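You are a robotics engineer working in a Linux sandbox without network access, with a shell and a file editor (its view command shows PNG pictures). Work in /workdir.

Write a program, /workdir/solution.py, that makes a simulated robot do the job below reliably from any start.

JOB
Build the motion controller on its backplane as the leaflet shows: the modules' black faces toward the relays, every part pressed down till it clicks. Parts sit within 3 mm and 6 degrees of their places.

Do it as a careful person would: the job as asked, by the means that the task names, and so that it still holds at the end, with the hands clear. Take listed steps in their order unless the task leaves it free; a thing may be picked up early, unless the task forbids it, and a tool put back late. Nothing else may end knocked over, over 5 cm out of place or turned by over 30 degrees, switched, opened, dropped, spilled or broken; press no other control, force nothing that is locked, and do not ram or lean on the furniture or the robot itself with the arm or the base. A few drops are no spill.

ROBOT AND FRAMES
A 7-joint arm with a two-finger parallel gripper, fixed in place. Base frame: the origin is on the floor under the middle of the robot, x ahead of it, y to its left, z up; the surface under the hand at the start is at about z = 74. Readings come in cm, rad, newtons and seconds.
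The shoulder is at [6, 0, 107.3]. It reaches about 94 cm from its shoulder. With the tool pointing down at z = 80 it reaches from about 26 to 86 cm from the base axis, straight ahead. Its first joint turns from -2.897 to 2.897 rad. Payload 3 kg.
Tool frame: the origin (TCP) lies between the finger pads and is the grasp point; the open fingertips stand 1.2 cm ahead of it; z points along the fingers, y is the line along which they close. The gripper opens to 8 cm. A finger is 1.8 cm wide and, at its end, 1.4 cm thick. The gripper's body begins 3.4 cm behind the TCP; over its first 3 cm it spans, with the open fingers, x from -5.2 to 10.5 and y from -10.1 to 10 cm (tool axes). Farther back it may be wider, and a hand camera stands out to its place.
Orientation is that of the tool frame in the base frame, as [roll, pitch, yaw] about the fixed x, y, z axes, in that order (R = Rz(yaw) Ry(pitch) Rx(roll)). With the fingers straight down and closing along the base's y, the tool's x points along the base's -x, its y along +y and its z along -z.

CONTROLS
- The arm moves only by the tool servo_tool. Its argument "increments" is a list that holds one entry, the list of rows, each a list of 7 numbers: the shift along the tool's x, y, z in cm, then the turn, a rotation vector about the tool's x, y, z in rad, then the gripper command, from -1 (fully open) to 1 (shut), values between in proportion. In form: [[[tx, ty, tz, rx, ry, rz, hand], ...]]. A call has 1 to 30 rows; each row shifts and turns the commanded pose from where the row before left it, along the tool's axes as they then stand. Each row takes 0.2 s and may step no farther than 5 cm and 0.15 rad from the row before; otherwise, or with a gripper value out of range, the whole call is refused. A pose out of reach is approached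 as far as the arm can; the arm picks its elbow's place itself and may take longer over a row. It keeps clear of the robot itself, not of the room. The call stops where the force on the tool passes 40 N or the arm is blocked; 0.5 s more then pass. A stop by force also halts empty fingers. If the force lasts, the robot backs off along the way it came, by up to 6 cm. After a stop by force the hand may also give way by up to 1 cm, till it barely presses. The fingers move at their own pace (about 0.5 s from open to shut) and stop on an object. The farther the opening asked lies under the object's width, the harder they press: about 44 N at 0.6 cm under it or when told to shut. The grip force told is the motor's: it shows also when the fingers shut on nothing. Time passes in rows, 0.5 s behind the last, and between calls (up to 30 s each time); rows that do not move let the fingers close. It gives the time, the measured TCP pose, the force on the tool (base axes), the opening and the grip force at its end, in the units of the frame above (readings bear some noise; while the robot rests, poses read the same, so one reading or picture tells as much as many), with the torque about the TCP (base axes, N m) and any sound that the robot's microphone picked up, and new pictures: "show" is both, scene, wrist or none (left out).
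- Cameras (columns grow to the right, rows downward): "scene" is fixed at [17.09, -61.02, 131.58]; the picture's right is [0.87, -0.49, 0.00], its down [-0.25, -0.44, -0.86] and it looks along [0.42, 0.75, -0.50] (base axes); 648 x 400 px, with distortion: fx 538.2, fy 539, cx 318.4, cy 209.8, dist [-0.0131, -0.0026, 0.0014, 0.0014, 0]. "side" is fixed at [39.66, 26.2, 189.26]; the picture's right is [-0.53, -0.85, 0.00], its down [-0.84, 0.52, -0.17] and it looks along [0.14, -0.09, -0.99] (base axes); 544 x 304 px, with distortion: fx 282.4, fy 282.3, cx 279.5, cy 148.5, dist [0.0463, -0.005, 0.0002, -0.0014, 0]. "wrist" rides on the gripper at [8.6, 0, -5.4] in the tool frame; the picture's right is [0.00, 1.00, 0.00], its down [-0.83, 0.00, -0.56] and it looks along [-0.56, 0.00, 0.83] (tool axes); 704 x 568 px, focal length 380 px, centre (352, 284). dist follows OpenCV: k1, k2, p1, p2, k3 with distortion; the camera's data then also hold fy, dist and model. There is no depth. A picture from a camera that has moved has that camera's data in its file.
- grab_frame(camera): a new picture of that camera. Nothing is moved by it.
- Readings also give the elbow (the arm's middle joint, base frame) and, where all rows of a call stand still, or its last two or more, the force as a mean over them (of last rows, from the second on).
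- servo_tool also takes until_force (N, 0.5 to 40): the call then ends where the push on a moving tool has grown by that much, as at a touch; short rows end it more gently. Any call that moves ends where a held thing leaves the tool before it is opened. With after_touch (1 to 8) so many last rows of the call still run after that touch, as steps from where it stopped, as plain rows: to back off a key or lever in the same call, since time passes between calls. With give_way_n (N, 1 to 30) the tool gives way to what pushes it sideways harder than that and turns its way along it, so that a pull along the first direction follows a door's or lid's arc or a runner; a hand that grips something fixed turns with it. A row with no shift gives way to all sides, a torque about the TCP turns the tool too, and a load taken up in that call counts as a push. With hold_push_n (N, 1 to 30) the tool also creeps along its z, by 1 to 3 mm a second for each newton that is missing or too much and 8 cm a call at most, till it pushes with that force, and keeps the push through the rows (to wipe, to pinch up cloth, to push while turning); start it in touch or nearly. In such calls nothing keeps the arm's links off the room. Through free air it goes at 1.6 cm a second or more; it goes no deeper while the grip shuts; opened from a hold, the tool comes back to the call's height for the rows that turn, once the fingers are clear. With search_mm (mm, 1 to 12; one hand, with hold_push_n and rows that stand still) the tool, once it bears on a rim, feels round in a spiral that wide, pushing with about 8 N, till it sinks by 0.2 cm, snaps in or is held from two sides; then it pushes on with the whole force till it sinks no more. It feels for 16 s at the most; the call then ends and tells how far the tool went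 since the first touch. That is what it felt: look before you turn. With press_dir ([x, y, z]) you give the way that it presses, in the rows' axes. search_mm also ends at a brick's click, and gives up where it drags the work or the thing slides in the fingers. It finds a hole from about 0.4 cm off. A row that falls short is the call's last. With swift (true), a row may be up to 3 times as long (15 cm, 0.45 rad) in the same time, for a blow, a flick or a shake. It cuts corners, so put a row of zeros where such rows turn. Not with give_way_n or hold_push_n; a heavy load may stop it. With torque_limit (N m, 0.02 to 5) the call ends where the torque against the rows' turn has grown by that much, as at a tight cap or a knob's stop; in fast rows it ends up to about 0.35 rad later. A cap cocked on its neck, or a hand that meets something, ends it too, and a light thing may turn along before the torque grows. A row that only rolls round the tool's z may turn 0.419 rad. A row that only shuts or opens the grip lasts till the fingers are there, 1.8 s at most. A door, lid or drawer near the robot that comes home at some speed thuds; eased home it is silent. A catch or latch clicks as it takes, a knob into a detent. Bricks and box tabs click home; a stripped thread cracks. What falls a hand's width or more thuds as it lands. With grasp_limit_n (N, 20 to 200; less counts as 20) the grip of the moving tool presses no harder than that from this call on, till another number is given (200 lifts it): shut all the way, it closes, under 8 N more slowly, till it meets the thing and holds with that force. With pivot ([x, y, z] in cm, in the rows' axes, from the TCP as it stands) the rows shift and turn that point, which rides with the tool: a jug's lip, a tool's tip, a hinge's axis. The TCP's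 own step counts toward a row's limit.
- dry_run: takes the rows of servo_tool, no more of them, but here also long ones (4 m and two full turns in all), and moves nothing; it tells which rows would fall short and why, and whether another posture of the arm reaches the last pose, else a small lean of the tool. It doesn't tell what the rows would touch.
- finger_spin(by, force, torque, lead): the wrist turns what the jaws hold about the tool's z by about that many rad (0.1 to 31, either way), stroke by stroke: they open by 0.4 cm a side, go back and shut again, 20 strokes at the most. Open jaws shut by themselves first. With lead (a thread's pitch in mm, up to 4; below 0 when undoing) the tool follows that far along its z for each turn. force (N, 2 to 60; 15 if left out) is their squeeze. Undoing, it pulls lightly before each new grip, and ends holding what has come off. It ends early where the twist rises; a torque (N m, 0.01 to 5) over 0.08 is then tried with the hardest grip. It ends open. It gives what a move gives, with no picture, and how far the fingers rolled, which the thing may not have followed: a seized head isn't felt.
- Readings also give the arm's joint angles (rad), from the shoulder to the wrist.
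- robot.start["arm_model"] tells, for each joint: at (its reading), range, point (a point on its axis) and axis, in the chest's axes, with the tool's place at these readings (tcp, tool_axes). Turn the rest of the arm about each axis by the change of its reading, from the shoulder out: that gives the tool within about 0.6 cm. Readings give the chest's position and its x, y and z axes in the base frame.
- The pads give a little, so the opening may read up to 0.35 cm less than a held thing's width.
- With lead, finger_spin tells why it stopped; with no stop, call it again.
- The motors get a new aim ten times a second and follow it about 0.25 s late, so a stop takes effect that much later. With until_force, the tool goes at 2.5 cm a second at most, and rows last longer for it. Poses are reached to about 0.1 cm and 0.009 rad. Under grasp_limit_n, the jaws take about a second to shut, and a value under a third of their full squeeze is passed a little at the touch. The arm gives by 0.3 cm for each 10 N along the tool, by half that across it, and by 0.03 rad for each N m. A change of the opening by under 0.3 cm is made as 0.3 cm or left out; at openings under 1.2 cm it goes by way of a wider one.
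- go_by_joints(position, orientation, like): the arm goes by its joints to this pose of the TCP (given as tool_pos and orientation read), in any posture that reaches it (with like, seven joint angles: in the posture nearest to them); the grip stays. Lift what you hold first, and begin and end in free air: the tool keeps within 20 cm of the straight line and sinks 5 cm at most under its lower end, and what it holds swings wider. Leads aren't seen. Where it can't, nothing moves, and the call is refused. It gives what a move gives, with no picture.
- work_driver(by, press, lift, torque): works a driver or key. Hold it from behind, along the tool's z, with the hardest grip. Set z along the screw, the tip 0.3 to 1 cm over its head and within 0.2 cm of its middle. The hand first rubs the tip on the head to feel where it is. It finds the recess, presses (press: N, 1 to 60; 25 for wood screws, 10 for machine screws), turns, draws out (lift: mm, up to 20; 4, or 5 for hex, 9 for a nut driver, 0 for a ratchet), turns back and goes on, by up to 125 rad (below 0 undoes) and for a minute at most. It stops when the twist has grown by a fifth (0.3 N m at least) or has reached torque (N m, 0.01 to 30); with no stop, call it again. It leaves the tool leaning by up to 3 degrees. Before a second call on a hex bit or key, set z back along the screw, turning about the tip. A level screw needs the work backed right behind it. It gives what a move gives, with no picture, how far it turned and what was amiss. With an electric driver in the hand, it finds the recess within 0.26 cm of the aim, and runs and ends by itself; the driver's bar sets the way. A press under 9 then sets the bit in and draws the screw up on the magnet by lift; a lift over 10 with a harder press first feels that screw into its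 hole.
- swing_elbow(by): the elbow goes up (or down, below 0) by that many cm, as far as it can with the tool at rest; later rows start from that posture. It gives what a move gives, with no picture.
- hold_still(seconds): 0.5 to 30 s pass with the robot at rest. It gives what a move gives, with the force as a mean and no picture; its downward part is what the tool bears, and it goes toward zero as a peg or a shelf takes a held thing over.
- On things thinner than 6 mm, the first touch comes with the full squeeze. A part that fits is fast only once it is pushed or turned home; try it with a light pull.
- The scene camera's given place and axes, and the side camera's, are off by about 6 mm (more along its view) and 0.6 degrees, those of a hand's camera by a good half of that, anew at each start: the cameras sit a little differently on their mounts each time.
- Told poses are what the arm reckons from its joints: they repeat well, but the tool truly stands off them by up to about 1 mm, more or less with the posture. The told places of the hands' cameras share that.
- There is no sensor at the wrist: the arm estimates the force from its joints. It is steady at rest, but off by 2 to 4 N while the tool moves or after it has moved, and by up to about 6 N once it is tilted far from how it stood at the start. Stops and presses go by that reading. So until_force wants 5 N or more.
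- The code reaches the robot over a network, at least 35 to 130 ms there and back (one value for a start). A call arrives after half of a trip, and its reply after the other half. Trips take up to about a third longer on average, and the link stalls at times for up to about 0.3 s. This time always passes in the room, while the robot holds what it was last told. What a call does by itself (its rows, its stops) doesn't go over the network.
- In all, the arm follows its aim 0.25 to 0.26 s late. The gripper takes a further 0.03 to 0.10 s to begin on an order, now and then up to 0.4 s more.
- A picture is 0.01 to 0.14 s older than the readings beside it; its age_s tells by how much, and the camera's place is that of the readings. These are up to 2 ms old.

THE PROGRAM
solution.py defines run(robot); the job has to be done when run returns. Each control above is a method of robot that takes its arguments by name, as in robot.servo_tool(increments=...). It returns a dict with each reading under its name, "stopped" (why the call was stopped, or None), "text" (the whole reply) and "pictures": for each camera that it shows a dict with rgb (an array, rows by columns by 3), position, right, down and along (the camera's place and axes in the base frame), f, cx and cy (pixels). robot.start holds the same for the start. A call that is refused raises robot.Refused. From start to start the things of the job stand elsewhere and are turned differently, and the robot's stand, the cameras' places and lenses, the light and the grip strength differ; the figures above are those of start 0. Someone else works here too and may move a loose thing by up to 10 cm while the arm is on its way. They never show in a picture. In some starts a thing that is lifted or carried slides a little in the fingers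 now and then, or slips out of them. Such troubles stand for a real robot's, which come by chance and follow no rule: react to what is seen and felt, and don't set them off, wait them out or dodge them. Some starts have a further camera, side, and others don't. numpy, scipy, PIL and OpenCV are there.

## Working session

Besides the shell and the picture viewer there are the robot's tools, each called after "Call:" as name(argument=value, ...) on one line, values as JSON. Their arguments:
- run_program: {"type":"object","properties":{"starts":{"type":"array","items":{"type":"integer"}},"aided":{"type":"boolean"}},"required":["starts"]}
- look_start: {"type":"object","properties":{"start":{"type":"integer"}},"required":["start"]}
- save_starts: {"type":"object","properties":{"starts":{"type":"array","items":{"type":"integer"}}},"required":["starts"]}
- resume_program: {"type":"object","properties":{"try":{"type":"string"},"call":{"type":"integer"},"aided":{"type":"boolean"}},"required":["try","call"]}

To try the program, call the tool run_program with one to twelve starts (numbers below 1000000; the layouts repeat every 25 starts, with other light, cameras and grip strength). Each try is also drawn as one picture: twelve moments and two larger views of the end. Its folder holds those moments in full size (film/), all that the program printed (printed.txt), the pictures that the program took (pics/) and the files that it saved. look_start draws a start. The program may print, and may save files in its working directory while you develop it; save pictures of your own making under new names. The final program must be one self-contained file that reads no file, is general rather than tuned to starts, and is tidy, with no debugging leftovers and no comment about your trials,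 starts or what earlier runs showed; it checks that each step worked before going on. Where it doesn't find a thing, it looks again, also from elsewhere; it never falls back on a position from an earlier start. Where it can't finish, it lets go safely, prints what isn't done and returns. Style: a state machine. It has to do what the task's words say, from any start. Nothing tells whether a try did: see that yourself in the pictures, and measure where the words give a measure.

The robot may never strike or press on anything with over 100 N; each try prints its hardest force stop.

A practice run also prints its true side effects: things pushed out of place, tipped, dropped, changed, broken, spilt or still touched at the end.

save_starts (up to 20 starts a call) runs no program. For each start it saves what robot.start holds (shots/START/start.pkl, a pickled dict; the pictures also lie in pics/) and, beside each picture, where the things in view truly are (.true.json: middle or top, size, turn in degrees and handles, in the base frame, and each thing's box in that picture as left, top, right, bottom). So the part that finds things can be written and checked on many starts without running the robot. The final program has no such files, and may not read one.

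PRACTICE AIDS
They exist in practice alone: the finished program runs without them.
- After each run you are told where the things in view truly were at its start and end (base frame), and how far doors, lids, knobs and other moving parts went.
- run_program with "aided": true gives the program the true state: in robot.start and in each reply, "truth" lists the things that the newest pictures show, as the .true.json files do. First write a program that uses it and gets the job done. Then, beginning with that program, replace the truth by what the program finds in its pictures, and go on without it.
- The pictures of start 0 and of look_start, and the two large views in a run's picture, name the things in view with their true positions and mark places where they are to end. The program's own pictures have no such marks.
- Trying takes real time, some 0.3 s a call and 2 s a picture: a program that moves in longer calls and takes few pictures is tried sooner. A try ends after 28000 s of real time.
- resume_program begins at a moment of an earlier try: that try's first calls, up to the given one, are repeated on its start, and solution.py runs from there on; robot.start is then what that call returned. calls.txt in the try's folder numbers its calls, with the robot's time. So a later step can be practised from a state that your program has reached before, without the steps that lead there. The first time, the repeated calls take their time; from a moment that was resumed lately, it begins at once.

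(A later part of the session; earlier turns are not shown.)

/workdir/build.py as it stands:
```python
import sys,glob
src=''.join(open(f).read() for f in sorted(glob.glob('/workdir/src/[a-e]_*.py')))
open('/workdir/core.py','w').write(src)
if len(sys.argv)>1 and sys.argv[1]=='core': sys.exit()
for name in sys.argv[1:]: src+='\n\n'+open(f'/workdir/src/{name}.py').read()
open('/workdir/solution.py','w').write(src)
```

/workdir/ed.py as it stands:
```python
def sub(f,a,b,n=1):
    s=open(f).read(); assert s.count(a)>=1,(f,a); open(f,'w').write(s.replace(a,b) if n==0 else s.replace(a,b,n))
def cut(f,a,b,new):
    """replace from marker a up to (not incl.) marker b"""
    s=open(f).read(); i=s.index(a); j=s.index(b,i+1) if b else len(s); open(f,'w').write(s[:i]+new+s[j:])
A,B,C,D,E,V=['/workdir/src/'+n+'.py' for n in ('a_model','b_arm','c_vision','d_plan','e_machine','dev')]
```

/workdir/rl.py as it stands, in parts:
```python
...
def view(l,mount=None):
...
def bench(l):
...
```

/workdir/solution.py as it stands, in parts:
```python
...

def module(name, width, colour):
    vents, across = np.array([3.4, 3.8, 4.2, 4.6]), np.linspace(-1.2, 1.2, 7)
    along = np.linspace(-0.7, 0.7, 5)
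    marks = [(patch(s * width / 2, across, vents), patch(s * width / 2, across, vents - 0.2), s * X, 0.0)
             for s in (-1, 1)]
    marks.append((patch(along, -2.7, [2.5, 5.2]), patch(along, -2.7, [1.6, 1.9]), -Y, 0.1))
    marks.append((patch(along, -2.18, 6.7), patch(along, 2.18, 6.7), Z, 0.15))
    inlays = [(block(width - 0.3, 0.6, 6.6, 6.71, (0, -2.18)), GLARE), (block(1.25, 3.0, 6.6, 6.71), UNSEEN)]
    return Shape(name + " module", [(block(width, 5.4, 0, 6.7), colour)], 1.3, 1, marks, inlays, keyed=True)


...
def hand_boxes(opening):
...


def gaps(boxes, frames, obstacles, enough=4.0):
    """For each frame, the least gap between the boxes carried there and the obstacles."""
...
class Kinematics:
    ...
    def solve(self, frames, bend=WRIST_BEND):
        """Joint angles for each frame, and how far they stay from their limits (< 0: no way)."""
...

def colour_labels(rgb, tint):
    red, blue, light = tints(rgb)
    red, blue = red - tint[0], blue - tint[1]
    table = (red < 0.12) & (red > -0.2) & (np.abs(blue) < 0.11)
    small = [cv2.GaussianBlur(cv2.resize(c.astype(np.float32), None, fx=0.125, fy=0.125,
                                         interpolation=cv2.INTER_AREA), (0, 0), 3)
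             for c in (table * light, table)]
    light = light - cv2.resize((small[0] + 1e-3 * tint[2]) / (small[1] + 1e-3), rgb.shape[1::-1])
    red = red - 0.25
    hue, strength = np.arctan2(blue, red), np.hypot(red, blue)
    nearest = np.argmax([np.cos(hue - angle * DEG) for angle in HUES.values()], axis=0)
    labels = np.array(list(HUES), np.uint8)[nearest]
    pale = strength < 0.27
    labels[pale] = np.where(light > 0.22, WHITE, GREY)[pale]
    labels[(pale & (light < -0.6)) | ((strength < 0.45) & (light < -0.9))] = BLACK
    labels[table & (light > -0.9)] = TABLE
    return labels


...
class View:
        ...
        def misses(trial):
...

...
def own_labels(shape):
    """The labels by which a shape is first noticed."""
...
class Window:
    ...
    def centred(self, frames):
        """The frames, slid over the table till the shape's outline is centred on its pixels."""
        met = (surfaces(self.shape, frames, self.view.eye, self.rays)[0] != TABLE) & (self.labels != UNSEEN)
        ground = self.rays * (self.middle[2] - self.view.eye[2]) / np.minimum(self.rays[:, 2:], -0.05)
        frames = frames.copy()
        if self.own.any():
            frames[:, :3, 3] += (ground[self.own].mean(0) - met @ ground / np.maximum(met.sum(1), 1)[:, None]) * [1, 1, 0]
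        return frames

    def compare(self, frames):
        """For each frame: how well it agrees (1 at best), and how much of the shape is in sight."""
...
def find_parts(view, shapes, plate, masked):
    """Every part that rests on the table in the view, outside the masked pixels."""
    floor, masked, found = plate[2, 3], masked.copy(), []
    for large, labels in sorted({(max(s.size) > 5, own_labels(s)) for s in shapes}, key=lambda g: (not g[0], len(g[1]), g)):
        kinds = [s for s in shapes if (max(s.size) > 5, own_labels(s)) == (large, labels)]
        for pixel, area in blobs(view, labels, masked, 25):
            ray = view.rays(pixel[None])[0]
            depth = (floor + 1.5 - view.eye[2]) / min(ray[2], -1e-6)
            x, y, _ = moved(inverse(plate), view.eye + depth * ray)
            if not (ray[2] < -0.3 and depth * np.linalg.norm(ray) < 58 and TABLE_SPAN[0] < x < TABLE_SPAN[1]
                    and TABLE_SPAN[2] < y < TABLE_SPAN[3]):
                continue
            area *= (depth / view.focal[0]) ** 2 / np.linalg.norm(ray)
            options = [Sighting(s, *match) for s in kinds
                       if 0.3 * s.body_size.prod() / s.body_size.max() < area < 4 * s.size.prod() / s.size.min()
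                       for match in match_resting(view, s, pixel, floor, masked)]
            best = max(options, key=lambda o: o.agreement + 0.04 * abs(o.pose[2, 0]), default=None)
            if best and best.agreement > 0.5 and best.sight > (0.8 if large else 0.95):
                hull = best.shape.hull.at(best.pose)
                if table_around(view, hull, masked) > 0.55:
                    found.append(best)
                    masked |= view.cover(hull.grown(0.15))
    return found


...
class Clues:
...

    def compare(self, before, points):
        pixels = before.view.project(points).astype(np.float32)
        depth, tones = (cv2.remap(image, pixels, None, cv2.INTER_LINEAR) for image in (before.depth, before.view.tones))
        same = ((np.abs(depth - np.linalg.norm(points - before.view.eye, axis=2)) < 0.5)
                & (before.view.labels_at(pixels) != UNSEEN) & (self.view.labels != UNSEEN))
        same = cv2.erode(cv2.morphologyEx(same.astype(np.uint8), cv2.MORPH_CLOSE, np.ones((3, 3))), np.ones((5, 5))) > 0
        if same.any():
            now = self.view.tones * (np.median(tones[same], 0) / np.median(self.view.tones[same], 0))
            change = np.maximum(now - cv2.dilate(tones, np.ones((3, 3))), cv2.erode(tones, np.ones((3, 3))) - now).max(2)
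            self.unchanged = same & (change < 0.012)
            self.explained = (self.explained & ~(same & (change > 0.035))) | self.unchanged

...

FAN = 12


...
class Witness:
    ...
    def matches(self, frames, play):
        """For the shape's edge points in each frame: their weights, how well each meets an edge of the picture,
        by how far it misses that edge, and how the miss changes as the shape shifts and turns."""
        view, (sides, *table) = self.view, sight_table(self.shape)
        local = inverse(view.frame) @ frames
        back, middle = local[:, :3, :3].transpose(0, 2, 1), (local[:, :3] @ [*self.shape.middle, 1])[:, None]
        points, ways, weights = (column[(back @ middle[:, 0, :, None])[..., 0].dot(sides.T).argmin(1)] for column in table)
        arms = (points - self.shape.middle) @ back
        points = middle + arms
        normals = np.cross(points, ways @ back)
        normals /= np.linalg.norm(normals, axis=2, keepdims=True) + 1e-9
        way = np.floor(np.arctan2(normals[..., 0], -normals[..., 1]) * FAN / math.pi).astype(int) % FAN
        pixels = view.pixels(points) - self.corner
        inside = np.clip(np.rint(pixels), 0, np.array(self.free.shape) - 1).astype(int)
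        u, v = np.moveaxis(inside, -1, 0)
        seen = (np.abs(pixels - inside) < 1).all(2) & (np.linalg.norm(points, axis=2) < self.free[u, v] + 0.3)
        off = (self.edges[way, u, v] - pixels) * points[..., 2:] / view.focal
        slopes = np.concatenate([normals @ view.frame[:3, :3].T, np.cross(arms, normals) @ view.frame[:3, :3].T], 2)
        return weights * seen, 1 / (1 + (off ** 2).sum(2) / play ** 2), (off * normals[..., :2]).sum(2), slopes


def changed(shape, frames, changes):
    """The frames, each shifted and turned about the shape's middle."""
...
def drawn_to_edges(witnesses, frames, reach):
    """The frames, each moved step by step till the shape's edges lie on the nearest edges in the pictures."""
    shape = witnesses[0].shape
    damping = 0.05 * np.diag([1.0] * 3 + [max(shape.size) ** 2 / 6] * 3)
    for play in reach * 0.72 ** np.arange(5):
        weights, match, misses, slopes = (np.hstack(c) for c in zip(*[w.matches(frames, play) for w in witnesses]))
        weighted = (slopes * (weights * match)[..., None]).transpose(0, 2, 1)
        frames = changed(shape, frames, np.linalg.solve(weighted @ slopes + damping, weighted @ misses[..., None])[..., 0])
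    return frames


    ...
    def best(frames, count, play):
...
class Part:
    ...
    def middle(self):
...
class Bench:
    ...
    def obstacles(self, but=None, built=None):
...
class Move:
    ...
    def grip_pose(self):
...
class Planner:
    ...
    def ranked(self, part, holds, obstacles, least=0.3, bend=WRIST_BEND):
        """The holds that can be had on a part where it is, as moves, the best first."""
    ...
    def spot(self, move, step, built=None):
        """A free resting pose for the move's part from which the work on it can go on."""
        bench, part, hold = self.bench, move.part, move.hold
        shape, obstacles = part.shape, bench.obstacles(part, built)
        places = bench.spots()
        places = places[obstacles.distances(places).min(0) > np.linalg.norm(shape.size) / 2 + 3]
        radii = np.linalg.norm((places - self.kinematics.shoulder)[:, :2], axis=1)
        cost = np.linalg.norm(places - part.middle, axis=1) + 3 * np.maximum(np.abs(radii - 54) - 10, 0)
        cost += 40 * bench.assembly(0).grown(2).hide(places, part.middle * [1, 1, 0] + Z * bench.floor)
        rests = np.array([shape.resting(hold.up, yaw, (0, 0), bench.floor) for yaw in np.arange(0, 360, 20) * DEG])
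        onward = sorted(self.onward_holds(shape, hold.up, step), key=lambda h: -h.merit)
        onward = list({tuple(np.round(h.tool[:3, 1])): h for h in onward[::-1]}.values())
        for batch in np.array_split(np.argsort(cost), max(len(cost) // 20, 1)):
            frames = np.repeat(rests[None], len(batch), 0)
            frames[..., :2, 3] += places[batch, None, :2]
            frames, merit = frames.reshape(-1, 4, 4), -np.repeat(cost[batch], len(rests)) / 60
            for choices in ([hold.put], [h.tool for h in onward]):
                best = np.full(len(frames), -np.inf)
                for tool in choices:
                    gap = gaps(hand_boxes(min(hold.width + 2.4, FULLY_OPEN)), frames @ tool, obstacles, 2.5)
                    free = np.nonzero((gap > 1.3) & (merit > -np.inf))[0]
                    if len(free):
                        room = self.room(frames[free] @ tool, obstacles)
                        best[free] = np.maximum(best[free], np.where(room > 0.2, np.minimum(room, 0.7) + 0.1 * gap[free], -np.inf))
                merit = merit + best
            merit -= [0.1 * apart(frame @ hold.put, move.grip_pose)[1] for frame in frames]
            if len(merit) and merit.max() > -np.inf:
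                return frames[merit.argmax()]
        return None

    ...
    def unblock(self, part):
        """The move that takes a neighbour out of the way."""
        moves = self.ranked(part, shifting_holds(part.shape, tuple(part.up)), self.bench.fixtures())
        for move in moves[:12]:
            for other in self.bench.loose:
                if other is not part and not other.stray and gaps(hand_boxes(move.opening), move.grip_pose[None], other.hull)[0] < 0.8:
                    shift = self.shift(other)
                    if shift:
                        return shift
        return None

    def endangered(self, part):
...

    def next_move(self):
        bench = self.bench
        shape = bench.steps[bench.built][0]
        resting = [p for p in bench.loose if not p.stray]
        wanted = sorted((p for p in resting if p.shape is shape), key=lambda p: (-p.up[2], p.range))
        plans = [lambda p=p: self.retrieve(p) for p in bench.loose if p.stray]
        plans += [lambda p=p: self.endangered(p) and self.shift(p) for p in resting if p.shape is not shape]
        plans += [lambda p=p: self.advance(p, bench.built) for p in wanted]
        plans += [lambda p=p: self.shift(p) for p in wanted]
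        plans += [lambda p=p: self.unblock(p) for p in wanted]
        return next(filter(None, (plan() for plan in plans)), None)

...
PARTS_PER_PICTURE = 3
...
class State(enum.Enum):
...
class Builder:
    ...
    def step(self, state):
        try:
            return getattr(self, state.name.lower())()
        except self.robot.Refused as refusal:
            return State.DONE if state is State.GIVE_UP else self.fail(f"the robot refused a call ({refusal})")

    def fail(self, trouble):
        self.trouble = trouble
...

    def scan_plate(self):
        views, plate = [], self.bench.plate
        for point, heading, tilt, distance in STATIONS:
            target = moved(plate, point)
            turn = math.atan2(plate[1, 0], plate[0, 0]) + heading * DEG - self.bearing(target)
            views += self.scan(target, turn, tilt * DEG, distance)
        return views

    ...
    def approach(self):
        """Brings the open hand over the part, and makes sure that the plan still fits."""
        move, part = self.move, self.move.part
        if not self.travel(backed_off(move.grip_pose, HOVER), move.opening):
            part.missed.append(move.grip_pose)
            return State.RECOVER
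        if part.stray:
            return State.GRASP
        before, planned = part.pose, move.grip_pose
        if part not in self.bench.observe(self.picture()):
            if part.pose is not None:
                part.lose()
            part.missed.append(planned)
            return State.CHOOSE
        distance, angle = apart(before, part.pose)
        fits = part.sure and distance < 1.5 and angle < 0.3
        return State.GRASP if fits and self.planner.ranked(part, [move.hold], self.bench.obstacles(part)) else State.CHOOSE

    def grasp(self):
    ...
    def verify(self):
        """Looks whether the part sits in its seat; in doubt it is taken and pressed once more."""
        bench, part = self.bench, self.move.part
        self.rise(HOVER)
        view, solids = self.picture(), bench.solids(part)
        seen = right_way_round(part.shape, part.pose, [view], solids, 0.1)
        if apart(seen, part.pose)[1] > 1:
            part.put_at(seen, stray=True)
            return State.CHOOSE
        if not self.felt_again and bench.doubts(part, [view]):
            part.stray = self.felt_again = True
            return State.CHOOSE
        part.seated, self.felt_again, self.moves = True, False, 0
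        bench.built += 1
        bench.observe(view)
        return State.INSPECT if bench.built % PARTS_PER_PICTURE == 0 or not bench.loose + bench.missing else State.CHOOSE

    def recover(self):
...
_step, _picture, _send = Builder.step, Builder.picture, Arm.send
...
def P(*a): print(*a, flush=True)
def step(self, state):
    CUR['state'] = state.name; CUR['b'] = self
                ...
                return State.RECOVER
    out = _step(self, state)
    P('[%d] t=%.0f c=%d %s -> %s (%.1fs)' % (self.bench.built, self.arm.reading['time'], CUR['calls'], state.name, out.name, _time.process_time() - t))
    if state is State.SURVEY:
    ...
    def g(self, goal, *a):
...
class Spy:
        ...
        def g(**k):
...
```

```bash
cd /workdir; export OMP_NUM_THREADS=1 OPENBLAS_NUM_THREADS=1; cat > /tmp/e2.py <<'E'
from ed import *
sub(C,'''            frames[:, :3, 3] += (ground[self.own].mean(0) - met @ ground / np.maximum(met.sum(1), 1)[:, None]) * [1, 1, 0]
''','''            centres = met @ ground / np.maximum(met.sum(1), 1)[:, None]
            frames[:, :2, 3] += (ground[self.own].mean(0) - centres)[:, :2]
''')
sub(C,'''    for large, labels in sorted({(max(s.size) > 5, own_labels(s)) for s in shapes}, key=lambda g: (not g[0], len(g[1]), g)):
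''','''    groups = {(max(s.size) > 5, own_labels(s)) for s in shapes}
    for large, labels in sorted(groups, key=lambda g: (not g[0], len(g[1]), g)):
''')
sub(C,'''            change = np.maximum(now - cv2.dilate(tones, np.ones((3, 3))), cv2.erode(tones, np.ones((3, 3))) - now).max(2)
''','''            lightest, darkest = cv2.dilate(tones, np.ones((3, 3))), cv2.erode(tones, np.ones((3, 3)))
            change = np.maximum(now - lightest, darkest - now).max(2)
''')
sub(C,'''        points, ways, weights = (column[(back @ middle[:, 0, :, None])[..., 0].dot(sides.T).argmin(1)] for column in table)
''','''        side = (back @ middle[:, 0, :, None])[..., 0].dot(sides.T).argmin(1)
        points, ways, weights = (column[side] for column in table)
''')
sub(C,'''        frames = changed(shape, frames, np.linalg.solve(weighted @ slopes + damping, weighted @ misses[..., None])[..., 0])
''','''        changes = np.linalg.solve(weighted @ slopes + damping, weighted @ misses[..., None])[..., 0]
        frames = changed(shape, frames, changes)
''')
sub(C,'''def colour_labels(rgb, tint):
''','''def colour_labels(rgb, tint):
    """A label for each pixel; the table's top is the measure for colour cast and brightness."""
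''')
sub(C,'''    def compare(self, before, points):
''','''    def compare(self, before, points):
        """Marks what has and what has not changed since an earlier view."""
''')
sub(C,'''FAN = 12
''','''FAN = 12  # so many directions of edges are told apart
''')
sub(D,'''                        best[free] = np.maximum(best[free], np.where(room > 0.2, np.minimum(room, 0.7) + 0.1 * gap[free], -np.inf))
''','''                        ease = np.where(room > 0.2, np.minimum(room, 0.7) + 0.1 * gap[free], -np.inf)
                        best[free] = np.maximum(best[free], ease)
''')
sub(D,'''        for move in moves[:12]:
            for other in self.bench.loose:
                if other is not part and not other.stray and gaps(hand_boxes(move.opening), move.grip_pose[None], other.hull)[0] < 0.8:
                    shift = self.shift(other)
                    if shift:
                        return shift
        return None
''','''        others = [other for other in self.bench.loose if other is not part and not other.stray]
        for move, other in itertools.product(moves[:12], others):
            if gaps(hand_boxes(move.opening), move.grip_pose[None], other.hull)[0] < 0.8:
                if shift := self.shift(other):
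                    return shift
        return None
''')
sub(D,'''    def next_move(self):
''','''    def next_move(self):
        """Strays come first, then parts that would be shut in, then the part that the leaflet wants next."""
''')
sub(E,'''        fits = part.sure and distance < 1.5 and angle < 0.3
        return State.GRASP if fits and self.planner.ranked(part, [move.hold], self.bench.obstacles(part)) else State.CHOOSE
''','''        as_planned = part.sure and distance < 1.5 and angle < 0.3
        if as_planned and self.planner.ranked(part, [move.hold], self.bench.obstacles(part)):
            return State.GRASP
        return State.CHOOSE
''')
sub(E,'''        return State.INSPECT if bench.built % PARTS_PER_PICTURE == 0 or not bench.loose + bench.missing else State.CHOOSE
''','''        picture_done = bench.built % PARTS_PER_PICTURE == 0 or bench.built == len(bench.steps)
        return State.INSPECT if picture_done else State.CHOOSE
''')
sub(E,'''    def scan_plate(self):
''','''    def scan_plate(self):
        """Views of the backplane from all sides."""
''')
sub(E,'''        try:
            return getattr(self, state.name.lower())()
        except self.robot.Refused as refusal:
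            return State.DONE if state is State.GIVE_UP else self.fail(f"the robot refused a call ({refusal})")
''','''        """Runs one state.  A refused call or any other fault ends the job in an orderly way."""
        try:
            return getattr(self, state.name.lower())()
        except Exception as fault:
            return State.DONE if state is State.GIVE_UP else self.fail(f"{state.name} broke off with {fault!r}")
''')
sub(V,'''    out = _step(self, state)
''','''    if state is State.ALIGN and self.bench.built == globals().get('QUIT_AT', -1): return self.fail('test')
    try: out = getattr(self, state.name.lower())()
    except Exception:
        P('Error', traceback.format_exc()); out = State.DONE if state is State.GIVE_UP else self.fail('fault')
''')
sub(A,'''def module(name, width, colour):
''','''def module(name, width, colour):
    """Its marks are the vents in its sides, its black face, and the black stripe on its top."""
''')
E
./py /tmp/e2.py; python3 build.py; awk 'length>120' solution.py; python3 -c "import ast;ast.parse(open('/workdir/solution.py').read())"; wc solution.py
```

```text
  2277  13508 113779 solution.py
```

Call:
run_program(starts=[124,125,126,127,128,129,130,131,132,133,134,135])

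```text
start 124: the program ran to its end; ended at 1915 s after 917 calls; force stops 0; side effects: none; picture: runs/022_start124/film.png
truly, at the start (base frame, cm): supply module middle [75.9, 24.6, 75.9], turned 87.0 degrees; processor module middle [61.2, 27.8, 76.2], turned 178.0 degrees; input module middle [58.2, 48.0, 75.2], turned -99.0 degrees; output module middle [39.4, -2.5, 75.2], turned -118.0 degrees; safety module middle [75.7, 10.8, 75.2], turned 37.0 degrees; axis module middle [60.9, -17.3, 75.5], turned -149.0 degrees; terminal block middle [77.4, 40.5, 74.7], turned -29.0 degrees; memory block middle [47.0, 18.8, 74.7], turned 75.0 degrees; terminal block middle [59.3, 35.7, 74.7], turned -178.0 degrees; terminal block middle [60.2, -30.5, 74.7], turned -47.0 degrees; terminal block middle [32.9, -13.2, 74.7], turned -157.0 degrees; terminal block middle [40.5, 5.3, 74.7], turned -95.0 degrees; plug-in relay middle [40.5, 19.6, 75.1], turned 157.0 degrees; plug-in relay middle [46.1, 11.9, 75.1], turned 179.0 degrees; plug-in relay middle [68.9, 36.1, 75.1], turned -21.0 degrees; fuse carrier middle [78.6, -25.9, 74.7], turned -179.0 degrees
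truly, at the end (base frame, cm): supply module middle [63.7, 16.8, 78.2], turned -90.0 degrees; processor module middle [63.7, 11.7, 78.2], turned -89.0 degrees; input module middle [63.7, 7.3, 78.2], turned -90.0 degrees; output module middle [63.7, 3.9, 78.2], turned -89.0 degrees; safety module middle [63.7, 0.5, 78.2], turned -90.0 degrees; axis module middle [63.7, -3.2, 78.2], turned -90.0 degrees; terminal block middle [63.7, 16.8, 82.0], turned -90.0 degrees; memory block middle [63.7, 11.7, 82.0], turned -90.0 degrees; terminal block middle [63.7, 7.3, 82.0], turned -90.0 degrees; terminal block middle [63.7, 3.9, 82.0], turned -90.0 degrees; terminal block middle [63.7, 0.5, 82.0], turned -90.0 degrees; terminal block middle [63.7, -3.2, 82.0], turned -90.0 degrees; plug-in relay middle [55.8, 12.4, 77.0], turned -90.0 degrees; plug-in relay middle [55.7, 17.0, 77.0], turned -90.0 degrees; plug-in relay middle [55.7, 7.8, 77.0], turned -89.0 degrees; fuse carrier middle [55.7, 1.8, 76.4], turned 90.0 degrees
All parts are in their seats.

start 125: the program ran to its end; ended at 1685 s after 805 calls; force stops 1, the hardest at 40 N; side effects: none; picture: runs/022_start125/film.png
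truly, at the start (base frame, cm): supply module middle [75.8, 12.0, 75.9], turned -67.0 degrees; processor module middle [74.7, 27.9, 76.2], turned 178.0 degrees; input module middle [56.0, 63.3, 75.2], turned 141.0 degrees; output module middle [58.7, -12.4, 75.2], turned -130.0 degrees; safety module middle [77.3, -10.7, 75.2], turned -124.0 degrees; axis module middle [49.0, -5.8, 75.5], turned -107.0 degrees; terminal block middle [61.1, 51.3, 74.7], turned -95.0 degrees; memory block middle [82.5, 43.3, 74.7], turned -25.0 degrees; terminal block middle [58.1, 35.9, 74.7], turned -172.0 degrees; terminal block middle [72.5, -23.9, 74.7], turned -102.0 degrees; terminal block middle [47.8, -16.3, 74.7], turned 62.0 degrees; terminal block middle [46.2, 6.9, 74.7], turned -173.0 degrees; plug-in relay middle [46.7, 34.9, 75.1], turned 42.0 degrees; plug-in relay middle [38.7, 18.9, 75.1], turned -19.0 degrees; plug-in relay middle [66.1, 36.9, 75.1], turned 50.0 degrees; fuse carrier middle [44.8, 28.1, 74.7], turned 139.0 degrees
truly, at the end (base frame, cm): supply module middle [63.7, 26.8, 78.2], turned -91.0 degrees; processor module middle [63.7, 21.7, 78.2], turned -90.0 degrees; input module middle [63.7, 17.3, 78.2], turned -90.0 degrees; output module middle [63.7, 13.9, 78.2], turned -90.0 degrees; safety module middle [63.7, 10.5, 78.2], turned -90.0 degrees; axis module middle [63.7, 6.8, 78.2], turned -90.0 degrees; terminal block middle [63.7, 26.8, 82.0], turned -91.0 degrees; memory block middle [63.7, 21.7, 82.0], turned 89.0 degrees; terminal block middle [63.7, 17.3, 82.0], turned 90.0 degrees; terminal block middle [63.7, 13.9, 82.0], turned 90.0 degrees; terminal block middle [63.7, 10.5, 82.0], turned -90.0 degrees; terminal block middle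 [63.7, 6.8, 82.0], turned -91.0 degrees; plug-in relay middle [55.7, 27.0, 77.0], turned -90.0 degrees; plug-in relay middle [55.7, 22.5, 77.0], turned 90.0 degrees; plug-in relay middle [55.7, 17.7, 77.0], turned -90.0 degrees; fuse carrier middle [55.7, 11.8, 76.4], turned -91.0 degrees
All parts are in their seats.

start 126: the program ran to its end; ended at 699 s after 314 calls; force stops 1, the hardest at 40 N; side effects: none; picture: runs/022_start126/film.png
truly, at the start (base frame, cm): supply module middle [36.5, -7.1, 75.9], turned 27.0 degrees; processor module middle [66.6, -3.1, 76.2], turned -154.0 degrees; input module middle [73.7, 12.1, 75.2], turned -92.0 degrees; output module middle [56.0, -45.2, 75.2], turned -174.0 degrees; safety module middle [71.6, -21.5, 75.2], turned 101.0 degrees; axis module middle [72.6, -58.5, 75.5], turned 46.0 degrees; terminal block middle [50.6, 21.8, 74.7], turned 66.0 degrees; memory block middle [58.1, 9.6, 74.7], turned -30.0 degrees; terminal block middle [58.3, 16.3, 74.7], turned -15.0 degrees; terminal block middle [30.9, -29.4, 74.7], turned 163.0 degrees; terminal block middle [41.5, -24.2, 74.7], turned -67.0 degrees; terminal block middle [55.1, -55.0, 74.7], turned -45.0 degrees; plug-in relay middle [44.7, 13.8, 75.1], turned -13.0 degrees; plug-in relay middle [49.0, -3.4, 75.1], turned -92.0 degrees; plug-in relay middle [57.8, -1.7, 75.1], turned 35.0 degrees; fuse carrier middle [65.6, -47.8, 74.7], turned -53.0 degrees
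truly, at the end (base frame, cm): supply module middle [58.7, -13.2, 78.2], turned -90.0 degrees; processor module middle [58.7, -18.3, 78.2], turned -90.0 degrees; input module middle [58.7, -22.7, 78.2], turned -90.0 degrees; output module middle [58.7, -26.1, 78.2], turned -90.0 degrees; safety module middle [58.7, -29.5, 78.2], turned -90.0 degrees; axis module middle [76.8, -64.0, 75.5], turned 24.0 degrees; terminal block middle [50.6, 21.8, 74.7], turned 66.0 degrees; memory block middle [58.1, 9.6, 74.7], turned -30.0 degrees; terminal block middle [58.3, 16.3, 74.7], turned -15.0 degrees; terminal block middle [30.9, -29.4, 74.7], turned 163.0 degrees; terminal block middle [41.5, -24.2, 74.7], turned -67.0 degrees; terminal block middle [55.1, -55.0, 74.7], turned -45.0 degrees; plug-in relay middle [44.7, 13.8, 75.1], turned -13.0 degrees; plug-in relay middle [49.0, -3.4, 75.1], turned -92.0 degrees; plug-in relay middle [57.8, -1.7, 75.1], turned 35.0 degrees; fuse carrier middle [65.6, -47.8, 74.7], turned -53.0 degrees
Not done, since the axis module did not go in. Still to be put in: axis module, blue terminal block, memory block, white terminal block, red terminal block, yellow terminal block, green terminal block, relay, relay, relay, fuse carrier, fuse carrier

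start 127: the program ran to its end; ended at 1821 s after 836 calls; force stops 0; side effects: none; picture: runs/022_start127/film.png
truly, at the start (base frame, cm): supply module middle [70.4, 0.8, 75.9], turned 165.0 degrees; processor module middle [49.9, 42.4, 76.2], turned 81.0 degrees; input module middle [56.2, 52.4, 75.2], turned 41.0 degrees; output module middle [62.8, -14.1, 75.2], turned -13.0 degrees; safety module middle [34.3, 8.6, 75.2], turned 153.0 degrees; axis module middle [35.3, -4.6, 75.5], turned -151.0 degrees; terminal block middle [72.0, 18.9, 74.7], turned -167.0 degrees; memory block middle [63.8, 51.6, 74.7], turned -39.0 degrees; terminal block middle [43.1, 13.8, 74.7], turned -158.0 degrees; terminal block middle [44.3, 22.7, 74.7], turned 151.0 degrees; terminal block middle [58.2, -5.9, 74.7], turned 36.0 degrees; terminal block middle [37.0, -19.3, 74.7], turned 126.0 degrees; plug-in relay middle [31.5, 24.5, 75.1], turned 162.0 degrees; plug-in relay middle [67.0, 29.5, 75.1], turned -97.0 degrees; plug-in relay middle [59.0, 31.9, 75.1], turned -164.0 degrees; fuse carrier middle [43.7, -3.7, 74.7], turned 161.0 degrees
truly, at the end (base frame, cm): supply module middle [58.7, 21.8, 78.2], turned -90.0 degrees; processor module middle [58.7, 16.7, 78.2], turned -90.0 degrees; input module middle [58.7, 12.3, 78.2], turned -90.0 degrees; output module middle [58.7, 8.9, 78.2], turned -90.0 degrees; safety module middle [58.7, 5.5, 78.2], turned -89.0 degrees; axis module middle [58.7, 1.8, 78.2], turned -90.0 degrees; terminal block middle [58.7, 21.8, 82.0], turned -90.0 degrees; memory block middle [58.7, 16.7, 82.0], turned -90.0 degrees; terminal block middle [58.7, 12.3, 82.0], turned 90.0 degrees; terminal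 block middle [58.7, 8.9, 82.0], turned 90.0 degrees; terminal block middle [58.7, 5.5, 82.0], turned 90.0 degrees; terminal block middle [58.7, 1.8, 82.0], turned -90.0 degrees; plug-in relay middle [50.7, 22.0, 77.0], turned -90.0 degrees; plug-in relay middle [50.7, 17.4, 77.0], turned -89.0 degrees; plug-in relay middle [50.8, 12.8, 77.0], turned -89.0 degrees; fuse carrier middle [50.7, 6.8, 76.4], turned -90.0 degrees
All parts are in their seats.

start 128: the program ran to its end; ended at 1727 s after 794 calls; force stops 1, the hardest at 40 N; side effects: none; picture: runs/022_start128/film.png
truly, at the start (base frame, cm): supply module middle [67.8, 41.0, 75.9], turned -80.0 degrees; processor module middle [48.9, 47.0, 76.2], turned 90.0 degrees; input module middle [28.3, 31.4, 75.2], turned 28.0 degrees; output module middle [68.7, -15.6, 75.2], turned -172.0 degrees; safety module middle [34.6, 8.0, 75.2], turned 175.0 degrees; axis module middle [48.9, -13.1, 75.5], turned 174.0 degrees; terminal block middle [38.8, 18.2, 74.7], turned -5.0 degrees; memory block middle [66.3, 22.0, 74.7], turned -86.0 degrees; terminal block middle [42.5, 51.6, 74.7], turned 171.0 degrees; terminal block middle [74.3, -2.8, 74.7], turned -17.0 degrees; terminal block middle [64.1, 2.6, 74.7], turned -100.0 degrees; terminal block middle [61.2, -6.2, 74.7], turned -53.0 degrees; plug-in relay middle [37.7, 39.0, 75.1], turned -41.0 degrees; plug-in relay middle [40.5, 65.5, 75.1], turned -126.0 degrees; plug-in relay middle [59.4, 53.8, 75.1], turned 23.0 degrees; fuse carrier middle [81.5, 3.2, 74.7], turned -171.0 degrees
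truly, at the end (base frame, cm): supply module middle [58.7, 31.8, 78.2], turned -90.0 degrees; processor module middle [58.7, 26.7, 78.2], turned -90.0 degrees; input module middle [58.7, 22.3, 78.2], turned -90.0 degrees; output module middle [58.7, 18.9, 78.2], turned -90.0 degrees; safety module middle [58.7, 15.5, 78.2], turned -90.0 degrees; axis module middle [58.7, 11.8, 78.2], turned -89.0 degrees; terminal block middle [58.7, 31.8, 82.0], turned 90.0 degrees; memory block middle [58.7, 26.7, 82.0], turned -90.0 degrees; terminal block middle [58.7, 22.3, 82.0], turned -90.0 degrees; terminal block middle [58.7, 18.9, 82.0], turned -90.0 degrees; terminal block middle [58.7, 15.5, 82.0], turned -90.0 degrees; terminal block middle [58.7, 11.8, 82.0], turned 91.0 degrees; plug-in relay middle [50.7, 32.0, 77.0], turned -89.0 degrees; plug-in relay middle [50.7, 22.8, 77.0], turned -89.0 degrees; plug-in relay middle [50.7, 27.5, 77.0], turned -90.0 degrees; fuse carrier middle [50.7, 12.1, 76.4], turned 90.0 degrees
All parts are in their seats.

start 129: the program ran to its end; ended at 1687 s after 811 calls; force stops 1, the hardest at 40 N; side effects: none; picture: runs/022_start129/film.png
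truly, at the start (base frame, cm): supply module middle [38.1, 72.6, 75.9], turned 173.0 degrees; processor module middle [61.3, 60.0, 76.2], turned -141.0 degrees; input module middle [72.7, 58.3, 75.2], turned -2.0 degrees; output module middle [69.6, 19.9, 75.2], turned 78.0 degrees; safety module middle [65.5, 3.3, 75.2], turned 17.0 degrees; axis module middle [55.6, -3.2, 75.5], turned 26.0 degrees; terminal block middle [43.3, 34.1, 74.7], turned -96.0 degrees; memory block middle [38.8, 61.8, 74.7], turned 24.0 degrees; terminal block middle [50.3, 68.3, 74.7], turned 103.0 degrees; terminal block middle [54.6, 6.1, 74.7], turned -100.0 degrees; terminal block middle [47.1, 8.0, 74.7], turned 111.0 degrees; terminal block middle [40.8, 24.0, 74.7], turned -137.0 degrees; plug-in relay middle [38.1, 40.2, 75.1], turned -171.0 degrees; plug-in relay middle [70.2, 40.8, 75.1], turned 65.0 degrees; plug-in relay middle [38.9, 52.8, 75.1], turned -61.0 degrees; fuse carrier middle [63.6, 12.4, 74.7], turned 159.0 degrees
truly, at the end (base frame, cm): supply module middle [58.7, 41.8, 78.2], turned -89.0 degrees; processor module middle [58.7, 36.7, 78.2], turned -90.0 degrees; input module middle [58.7, 32.3, 78.2], turned -90.0 degrees; output module middle [58.7, 28.9, 78.2], turned -90.0 degrees; safety module middle [58.7, 25.5, 78.2], turned -90.0 degrees; axis module middle [58.7, 21.8, 78.2], turned -90.0 degrees; terminal block middle [58.7, 41.8, 82.0], turned -89.0 degrees; memory block middle [58.7, 36.7, 82.0], turned -90.0 degrees; terminal block middle [58.7, 32.3, 82.0], turned -90.0 degrees; terminal block middle [58.7, 28.9, 82.0], turned -90.0 degrees; terminal block middle [58.7, 25.5, 82.0], turned -90.0 degrees; terminal block middle [58.7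, 21.8, 82.0], turned 90.0 degrees; plug-in relay middle [50.7, 32.8, 77.0], turned -91.0 degrees; plug-in relay middle [50.7, 37.4, 77.1], turned -91.0 degrees; plug-in relay middle [50.7, 42.0, 77.0], turned -90.0 degrees; fuse carrier middle [50.7, 26.8, 76.4], turned -90.0 degrees
All parts are in their seats.

start 130: the program ran to its end; ended at 1891 s after 877 calls; force stops 0; side effects: none; picture: runs/022_start130/film.png
truly, at the start (base frame, cm): supply module middle [66.7, 35.6, 75.9], turned -162.0 degrees; processor module middle [27.2, 11.7, 76.2], turned -37.0 degrees; input module middle [42.9, 16.2, 75.2], turned 50.0 degrees; output module middle [44.2, -30.1, 75.2], turned -110.0 degrees; safety module middle [70.7, -23.7, 75.2], turned 18.0 degrees; axis module middle [59.2, -38.1, 75.5], turned 47.0 degrees; terminal block middle [48.4, 32.8, 74.7], turned -177.0 degrees; memory block middle [68.5, -5.4, 74.7], turned -4.0 degrees; terminal block middle [50.4, 15.3, 74.7], turned 170.0 degrees; terminal block middle [57.9, -47.4, 74.7], turned 8.0 degrees; terminal block middle [75.5, -36.4, 74.7], turned 177.0 degrees; terminal block middle [46.0, -10.1, 74.8], turned 164.0 degrees; plug-in relay middle [35.8, -13.9, 75.1], turned 12.0 degrees; plug-in relay middle [66.6, 16.8, 75.1], turned -108.0 degrees; plug-in relay middle [58.2, 21.5, 75.1], turned 52.0 degrees; fuse carrier middle [42.7, -2.2, 74.7], turned 166.0 degrees
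truly, at the end (base frame, cm): supply module middle [58.7, 1.8, 78.2], turned -90.0 degrees; processor module middle [58.7, -3.3, 78.2], turned -90.0 degrees; input module middle [58.7, -7.7, 78.2], turned -90.0 degrees; output module middle [58.7, -11.1, 78.2], turned -90.0 degrees; safety module middle [58.7, -14.5, 78.2], turned -90.0 degrees; axis module middle [58.7, -18.2, 78.2], turned -90.0 degrees; terminal block middle [58.7, 1.8, 82.0], turned -90.0 degrees; memory block middle [58.7, -3.3, 82.0], turned -90.0 degrees; terminal block middle [58.7, -7.7, 82.0], turned -90.0 degrees; terminal block middle [58.7, -11.1, 82.0], turned -90.0 degrees; terminal block middle [58.7, -14.5, 82.0], turned -90.0 degrees; terminal block middle [58.7, -18.2, 82.0], turned -90.0 degrees; plug-in relay middle [50.7, -7.2, 77.0], turned 90.0 degrees; plug-in relay middle [50.7, -2.5, 77.0], turned -89.0 degrees; plug-in relay middle [50.7, 2.0, 77.0], turned -90.0 degrees; fuse carrier middle [50.7, -13.2, 76.4], turned 90.0 degrees
All parts are in their seats.

start 131: the program ran to its end; ended at 1702 s after 800 calls; force stops 0; side effects: none; picture: runs/022_start131/film.png
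truly, at the start (base frame, cm): supply module middle [1.6, 64.8, 75.9], turned 110.0 degrees; processor module middle [31.9, 73.7, 76.2], turned 31.0 degrees; input module middle [-10.7, 52.9, 75.2], turned -43.0 degrees; output module middle [39.5, 46.1, 75.2], turned 168.0 degrees; safety module middle [67.0, 48.8, 75.2], turned 42.0 degrees; axis module middle [55.0, 38.5, 75.5], turned 79.0 degrees; terminal block middle [6.5, 44.2, 74.7], turned -126.0 degrees; memory block middle [-13.1, 60.2, 74.7], turned -97.0 degrees; terminal block middle [0.3, 47.6, 74.7], turned 151.0 degrees; terminal block middle [37.4, 32.0, 74.7], turned 113.0 degrees; terminal block middle [44.8, 39.6, 74.7], turned 89.0 degrees; terminal block middle [48.5, 75.6, 74.7], turned -134.0 degrees; plug-in relay middle [4.9, 55.2, 75.1], turned 147.0 degrees; plug-in relay middle [30.0, 40.4, 75.1], turned -116.0 degrees; plug-in relay middle [27.2, 47.8, 75.1], turned 125.0 degrees; fuse carrier middle [18.2, 42.0, 74.7], turned 178.0 degrees
truly, at the end (base frame, cm): supply module middle [18.2, 63.7, 78.2], turned 0.0 degrees; processor module middle [23.3, 63.7, 78.2], turned 0.0 degrees; input module middle [27.7, 63.7, 78.2], turned 0.0 degrees; output module middle [31.1, 63.7, 78.2], turned 0.0 degrees; safety module middle [34.5, 63.7, 78.2], turned 0.0 degrees; axis module middle [38.2, 63.7, 78.2], turned 1.0 degrees; terminal block middle [18.2, 63.7, 82.0], turned 0.0 degrees; memory block middle [23.3, 63.7, 82.0], turned 0.0 degrees; terminal block middle [27.7, 63.7, 82.0], turned 0.0 degrees; terminal block middle [31.1, 63.7, 82.0], turned 0.0 degrees; terminal block middle [34.5, 63.7, 82.0], turned 0.0 degrees; terminal block middle [38.2, 63.7, 82.0], turned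 1.0 degrees; plug-in relay middle [18.0, 55.7, 77.0], turned 0.0 degrees; plug-in relay middle [27.2, 55.8, 77.0], turned -179.0 degrees; plug-in relay middle [22.6, 55.7, 77.0], turned 0.0 degrees; fuse carrier middle [33.2, 55.7, 76.4], turned 0.0 degrees
All parts are in their seats.

start 132: the program ran to its end; ended at 1745 s after 824 calls; force stops 0; side effects: none; picture: runs/022_start132/film.png
truly, at the start (base frame, cm): supply module middle [43.9, -4.5, 75.9], turned 18.0 degrees; processor module middle [78.6, 6.0, 76.2], turned 136.0 degrees; input module middle [79.5, 17.9, 75.2], turned -127.0 degrees; output module middle [44.6, -39.6, 75.2], turned -82.0 degrees; safety module middle [55.8, -41.8, 75.2], turned 115.0 degrees; axis module middle [65.0, -45.0, 75.5], turned -80.0 degrees; terminal block middle [49.2, 7.4, 74.7], turned -36.0 degrees; memory block middle [41.7, -20.3, 74.7], turned -10.0 degrees; terminal block middle [75.3, -6.4, 74.7], turned -11.0 degrees; terminal block middle [74.8, -44.8, 74.7], turned 172.0 degrees; terminal block middle [71.0, -29.1, 74.7], turned 79.0 degrees; terminal block middle [74.5, -19.5, 74.7], turned 28.0 degrees; plug-in relay middle [42.3, 13.7, 75.1], turned -145.0 degrees; plug-in relay middle [55.0, 3.4, 75.1], turned -64.0 degrees; plug-in relay middle [66.9, 8.0, 75.1], turned -59.0 degrees; fuse carrier middle [72.9, -36.7, 74.7], turned -153.0 degrees
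truly, at the end (base frame, cm): supply module middle [63.7, -13.2, 78.2], turned -90.0 degrees; processor module middle [63.7, -18.3, 78.2], turned -90.0 degrees; input module middle [63.7, -22.7, 78.2], turned -90.0 degrees; output module middle [63.7, -26.1, 78.2], turned -90.0 degrees; safety module middle [63.7, -29.5, 78.2], turned -90.0 degrees; axis module middle [63.7, -33.2, 78.2], turned -90.0 degrees; terminal block middle [63.7, -13.2, 82.0], turned -90.0 degrees; memory block middle [63.7, -18.3, 82.0], turned -90.0 degrees; terminal block middle [63.7, -22.7, 82.0], turned 90.0 degrees; terminal block middle [63.7, -26.1, 82.0], turned -91.0 degrees; terminal block middle [63.7, -29.5, 82.0], turned -89.0 degrees; terminal block middle [63.7, -33.2, 82.0], turned -89.0 degrees; plug-in relay middle [55.8, -22.2, 77.0], turned 89.0 degrees; plug-in relay middle [55.7, -17.6, 77.0], turned -90.0 degrees; plug-in relay middle [55.7, -13.0, 77.0], turned -90.0 degrees; fuse carrier middle [55.7, -28.2, 76.4], turned -88.0 degrees
All parts are in their seats.

start 133: the program ran to its end; ended at 1758 s after 815 calls; force stops 0; side effects: none; picture: runs/022_start133/film.png
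truly, at the start (base frame, cm): supply module middle [34.9, -19.1, 75.9], turned 170.0 degrees; processor module middle [68.7, -18.6, 76.2], turned 76.0 degrees; input module middle [70.7, 12.7, 75.2], turned 143.0 degrees; output module middle [62.5, -43.7, 75.2], turned 83.0 degrees; safety module middle [55.9, -57.8, 75.2], turned -102.0 degrees; axis module middle [46.9, -44.3, 75.5], turned -6.0 degrees; terminal block middle [69.9, -8.6, 74.7], turned 104.0 degrees; memory block middle [53.4, 0.4, 74.7], turned 104.0 degrees; terminal block middle [48.4, 14.6, 74.7], turned -67.0 degrees; terminal block middle [44.3, -51.2, 74.7], turned 121.0 degrees; terminal block middle [70.8, -26.4, 74.7], turned 160.0 degrees; terminal block middle [71.8, -35.9, 74.7], turned -128.0 degrees; plug-in relay middle [57.4, 10.3, 75.1], turned -146.0 degrees; plug-in relay middle [32.5, 11.6, 75.1], turned -116.0 degrees; plug-in relay middle [73.2, -2.8, 75.1], turned 71.0 degrees; fuse carrier middle [67.9, -60.2, 74.7], turned -19.0 degrees
truly, at the end (base frame, cm): supply module middle [58.7, -13.2, 78.2], turned -90.0 degrees; processor module middle [58.7, -18.3, 78.2], turned -90.0 degrees; input module middle [58.7, -22.7, 78.2], turned -90.0 degrees; output module middle [58.7, -26.1, 78.2], turned -90.0 degrees; safety module middle [58.7, -29.5, 78.2], turned -90.0 degrees; axis module middle [58.7, -33.2, 78.2], turned -90.0 degrees; terminal block middle [58.7, -13.2, 82.0], turned -90.0 degrees; memory block middle [58.7, -18.3, 82.0], turned 89.0 degrees; terminal block middle [58.7, -22.7, 82.0], turned -89.0 degrees; terminal block middle [58.7, -26.1, 82.0], turned -90.0 degrees; terminal block middle [58.7, -29.5, 82.0], turned -90.0 degrees; terminal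 block middle [58.7, -33.2, 82.0], turned -90.0 degrees; plug-in relay middle [50.7, -17.6, 77.0], turned -90.0 degrees; plug-in relay middle [50.7, -22.2, 77.0], turned 91.0 degrees; plug-in relay middle [50.7, -13.0, 77.0], turned -90.0 degrees; fuse carrier middle [50.7, -28.2, 76.4], turned -90.0 degrees
All parts are in their seats.

start 134: the program ran to its end; ended at 2098 s after 983 calls; force stops 0; side effects: none; picture: runs/022_start134/film.png
truly, at the start (base frame, cm): supply module middle [69.8, -33.3, 75.9], turned 165.0 degrees; processor module middle [68.4, -15.0, 76.2], turned 119.0 degrees; input module middle [51.8, 16.6, 75.2], turned -170.0 degrees; output module middle [33.9, -44.5, 75.2], turned 173.0 degrees; safety module middle [43.2, -14.4, 75.2], turned 78.0 degrees; axis module middle [53.0, -57.9, 75.5], turned -129.0 degrees; terminal block middle [67.9, 27.3, 74.7], turned 178.0 degrees; memory block middle [35.5, 12.0, 74.7], turned -95.0 degrees; terminal block middle [37.7, 0.3, 74.7], turned -39.0 degrees; terminal block middle [73.9, -40.8, 74.7], turned -25.0 degrees; terminal block middle [41.4, -39.4, 74.7], turned -52.0 degrees; terminal block middle [69.1, -55.0, 74.7], turned 153.0 degrees; plug-in relay middle [59.6, 4.4, 75.1], turned 77.0 degrees; plug-in relay middle [33.5, -15.5, 75.1], turned 180.0 degrees; plug-in relay middle [65.1, 14.0, 75.1], turned -126.0 degrees; fuse carrier middle [57.0, -40.4, 74.7], turned 48.0 degrees
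truly, at the end (base frame, cm): supply module middle [58.7, -8.2, 78.2], turned -90.0 degrees; processor module middle [58.7, -13.3, 78.2], turned -90.0 degrees; input module middle [58.7, -17.7, 78.2], turned -89.0 degrees; output module middle [58.7, -21.1, 78.2], turned -90.0 degrees; safety module middle [58.7, -24.5, 78.2], turned -90.0 degrees; axis module middle [58.7, -28.2, 78.2], turned -90.0 degrees; terminal block middle [58.7, -8.2, 82.0], turned -90.0 degrees; memory block middle [58.7, -13.3, 82.0], turned -91.0 degrees; terminal block middle [58.7, -17.7, 82.0], turned -89.0 degrees; terminal block middle [58.7, -21.1, 82.0], turned 89.0 degrees; terminal block middle [58.7, -24.5, 82.0], turned -90.0 degrees; terminal block middle [58.7, -28.2, 82.0], turned 91.0 degrees; plug-in relay middle [50.7, -12.6, 77.0], turned -90.0 degrees; plug-in relay middle [50.7, -8.0, 77.0], turned -90.0 degrees; plug-in relay middle [50.7, -17.2, 77.0], turned 90.0 degrees; fuse carrier middle [50.7, -27.7, 76.4], turned -90.0 degrees
All parts are in their seats.

start 135: the program ran to its end; ended at 1909 s after 923 calls; force stops 1, the hardest at 40 N; side effects: none; picture: runs/022_start135/film.png
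truly, at the start (base frame, cm): supply module middle [65.4, -12.2, 75.9], turned -76.0 degrees; processor module middle [59.3, 3.1, 76.2], turned 90.0 degrees; input module middle [68.9, -3.0, 75.2], turned -3.0 degrees; output module middle [36.7, -66.0, 75.2], turned 86.0 degrees; safety module middle [40.0, -32.4, 75.2], turned 60.0 degrees; axis module middle [62.6, -64.8, 75.5], turned -108.0 degrees; terminal block middle [42.9, -8.5, 74.7], turned -24.0 degrees; memory block middle [70.6, -26.7, 74.7], turned 98.0 degrees; terminal block middle [50.9, -9.9, 74.7], turned -166.0 degrees; terminal block middle [69.7, -31.5, 74.7], turned -102.0 degrees; terminal block middle [51.2, -60.1, 74.7], turned -116.0 degrees; terminal block middle [68.6, -46.8, 74.7], turned -166.0 degrees; plug-in relay middle [33.9, -10.2, 75.1], turned 19.0 degrees; plug-in relay middle [52.1, 9.7, 75.1], turned -49.0 degrees; plug-in relay middle [40.0, -19.9, 75.1], turned -159.0 degrees; fuse carrier middle [54.6, -71.2, 74.7], turned 156.0 degrees
truly, at the end (base frame, cm): supply module middle [58.7, -23.2, 78.2], turned -90.0 degrees; processor module middle [58.7, -28.3, 78.2], turned -90.0 degrees; input module middle [58.7, -32.7, 78.2], turned -90.0 degrees; output module middle [58.7, -36.1, 78.2], turned -89.0 degrees; safety module middle [58.7, -39.5, 78.2], turned -90.0 degrees; axis module middle [58.7, -43.2, 78.2], turned -89.0 degrees; terminal block middle [58.7, -23.2, 82.0], turned -90.0 degrees; memory block middle [58.7, -28.3, 82.0], turned 90.0 degrees; terminal block middle [58.7, -32.7, 82.0], turned 90.0 degrees; terminal block middle [58.7, -36.1, 82.0], turned -89.0 degrees; terminal block middle [58.7, -39.5, 82.0], turned 90.0 degrees; terminal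 block middle [58.7, -43.2, 82.0], turned -89.0 degrees; plug-in relay middle [50.7, -27.6, 77.0], turned -89.0 degrees; plug-in relay middle [50.7, -23.0, 77.0], turned -90.0 degrees; plug-in relay middle [50.8, -32.2, 77.0], turned -89.0 degrees; fuse carrier middle [50.7, -42.8, 76.4], turned -90.0 degrees
All parts are in their seats.
```

```bash
cd /workdir; cp solution.py /tmp/solution_022.py; mkdir -p keep; cp solution.py keep/solution_022.py; cp -r src keep/src_022; ls runs/022_start126 runs/022_start126/film; ls runs/022_start126/pics | wc -l; wc -l runs/022_start126/calls.txt; tail -75 runs/022_start126/calls.txt | cut -c1-220
```

```text
runs/022_start126:
calls.txt
film
film.png
pics
printed.txt
solution.py

runs/022_start126/film:
00_0s.png
01_26s.png
02_64s.png
03_100s.png
04_133s.png
05_174s.png
06_218s.png
07_277s.png
08_357s.png
09_467s.png
10_581s.png
11_699s.png
178
314 runs/022_start126/calls.txt
240 512.1 s servo_tool
241 518.6 s servo_tool
242 519.6 s servo_tool
243 521.0 s servo_tool
244 521.1 s grab_frame
245 527.9 s servo_tool
246 528.0 s grab_frame
247 531.1 s servo_tool
248 531.2 s grab_frame
249 537.8 s servo_tool
250 539.1 s servo_tool
251 539.2 s grab_frame
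252 543.6 s servo_tool
253 543.7 s grab_frame
254 550.1 s servo_tool
255 550.2 s grab_frame
256 552.5 s servo_tool
257 552.5 s grab_frame
258 557.6 s servo_tool
259 557.7 s grab_frame
260 565.5 s servo_tool
261 565.6 s grab_frame
262 567.9 s servo_tool
263 567.9 s grab_frame
264 573.0 s servo_tool
265 573.1 s grab_frame
266 580.7 s servo_tool
267 580.8 s grab_frame
268 583.1 s servo_tool
269 583.2 s grab_frame
270 588.2 s servo_tool
271 588.4 s grab_frame
272 595.9 s servo_tool
273 596.0 s grab_frame
274 598.4 s servo_tool
275 598.5 s grab_frame
276 603.6 s servo_tool
277 603.7 s grab_frame
278 611.3 s servo_tool
279 611.5 s grab_frame
280 613.8 s servo_tool
281 613.9 s grab_frame
282 619.0 s servo_tool
283 619.0 s grab_frame
284 626.7 s servo_tool
285 626.8 s grab_frame
286 629.0 s servo_tool
287 629.1 s grab_frame
288 634.2 s servo_tool
289 634.3 s grab_frame
290 642.0 s servo_tool
291 642.1 s grab_frame
292 644.4 s servo_tool
293 644.5 s grab_frame
294 649.5 s servo_tool
295 649.6 s grab_frame
296 657.3 s servo_tool
297 657.4 s grab_frame
298 659.6 s servo_tool
299 659.7 s grab_frame
300 665.0 s servo_tool
301 665.1 s grab_frame
302 672.6 s servo_tool
303 672.7 s grab_frame
304 675.0 s servo_tool
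305 675.1 s grab_frame
306 680.2 s servo_tool
307 680.3 s grab_frame
308 687.9 s servo_tool
309 688.0 s grab_frame
310 690.3 s servo_tool
311 690.4 s grab_frame
312 695.5 s servo_tool
313 695.5 s grab_frame
314 698.6 s servo_tool
```

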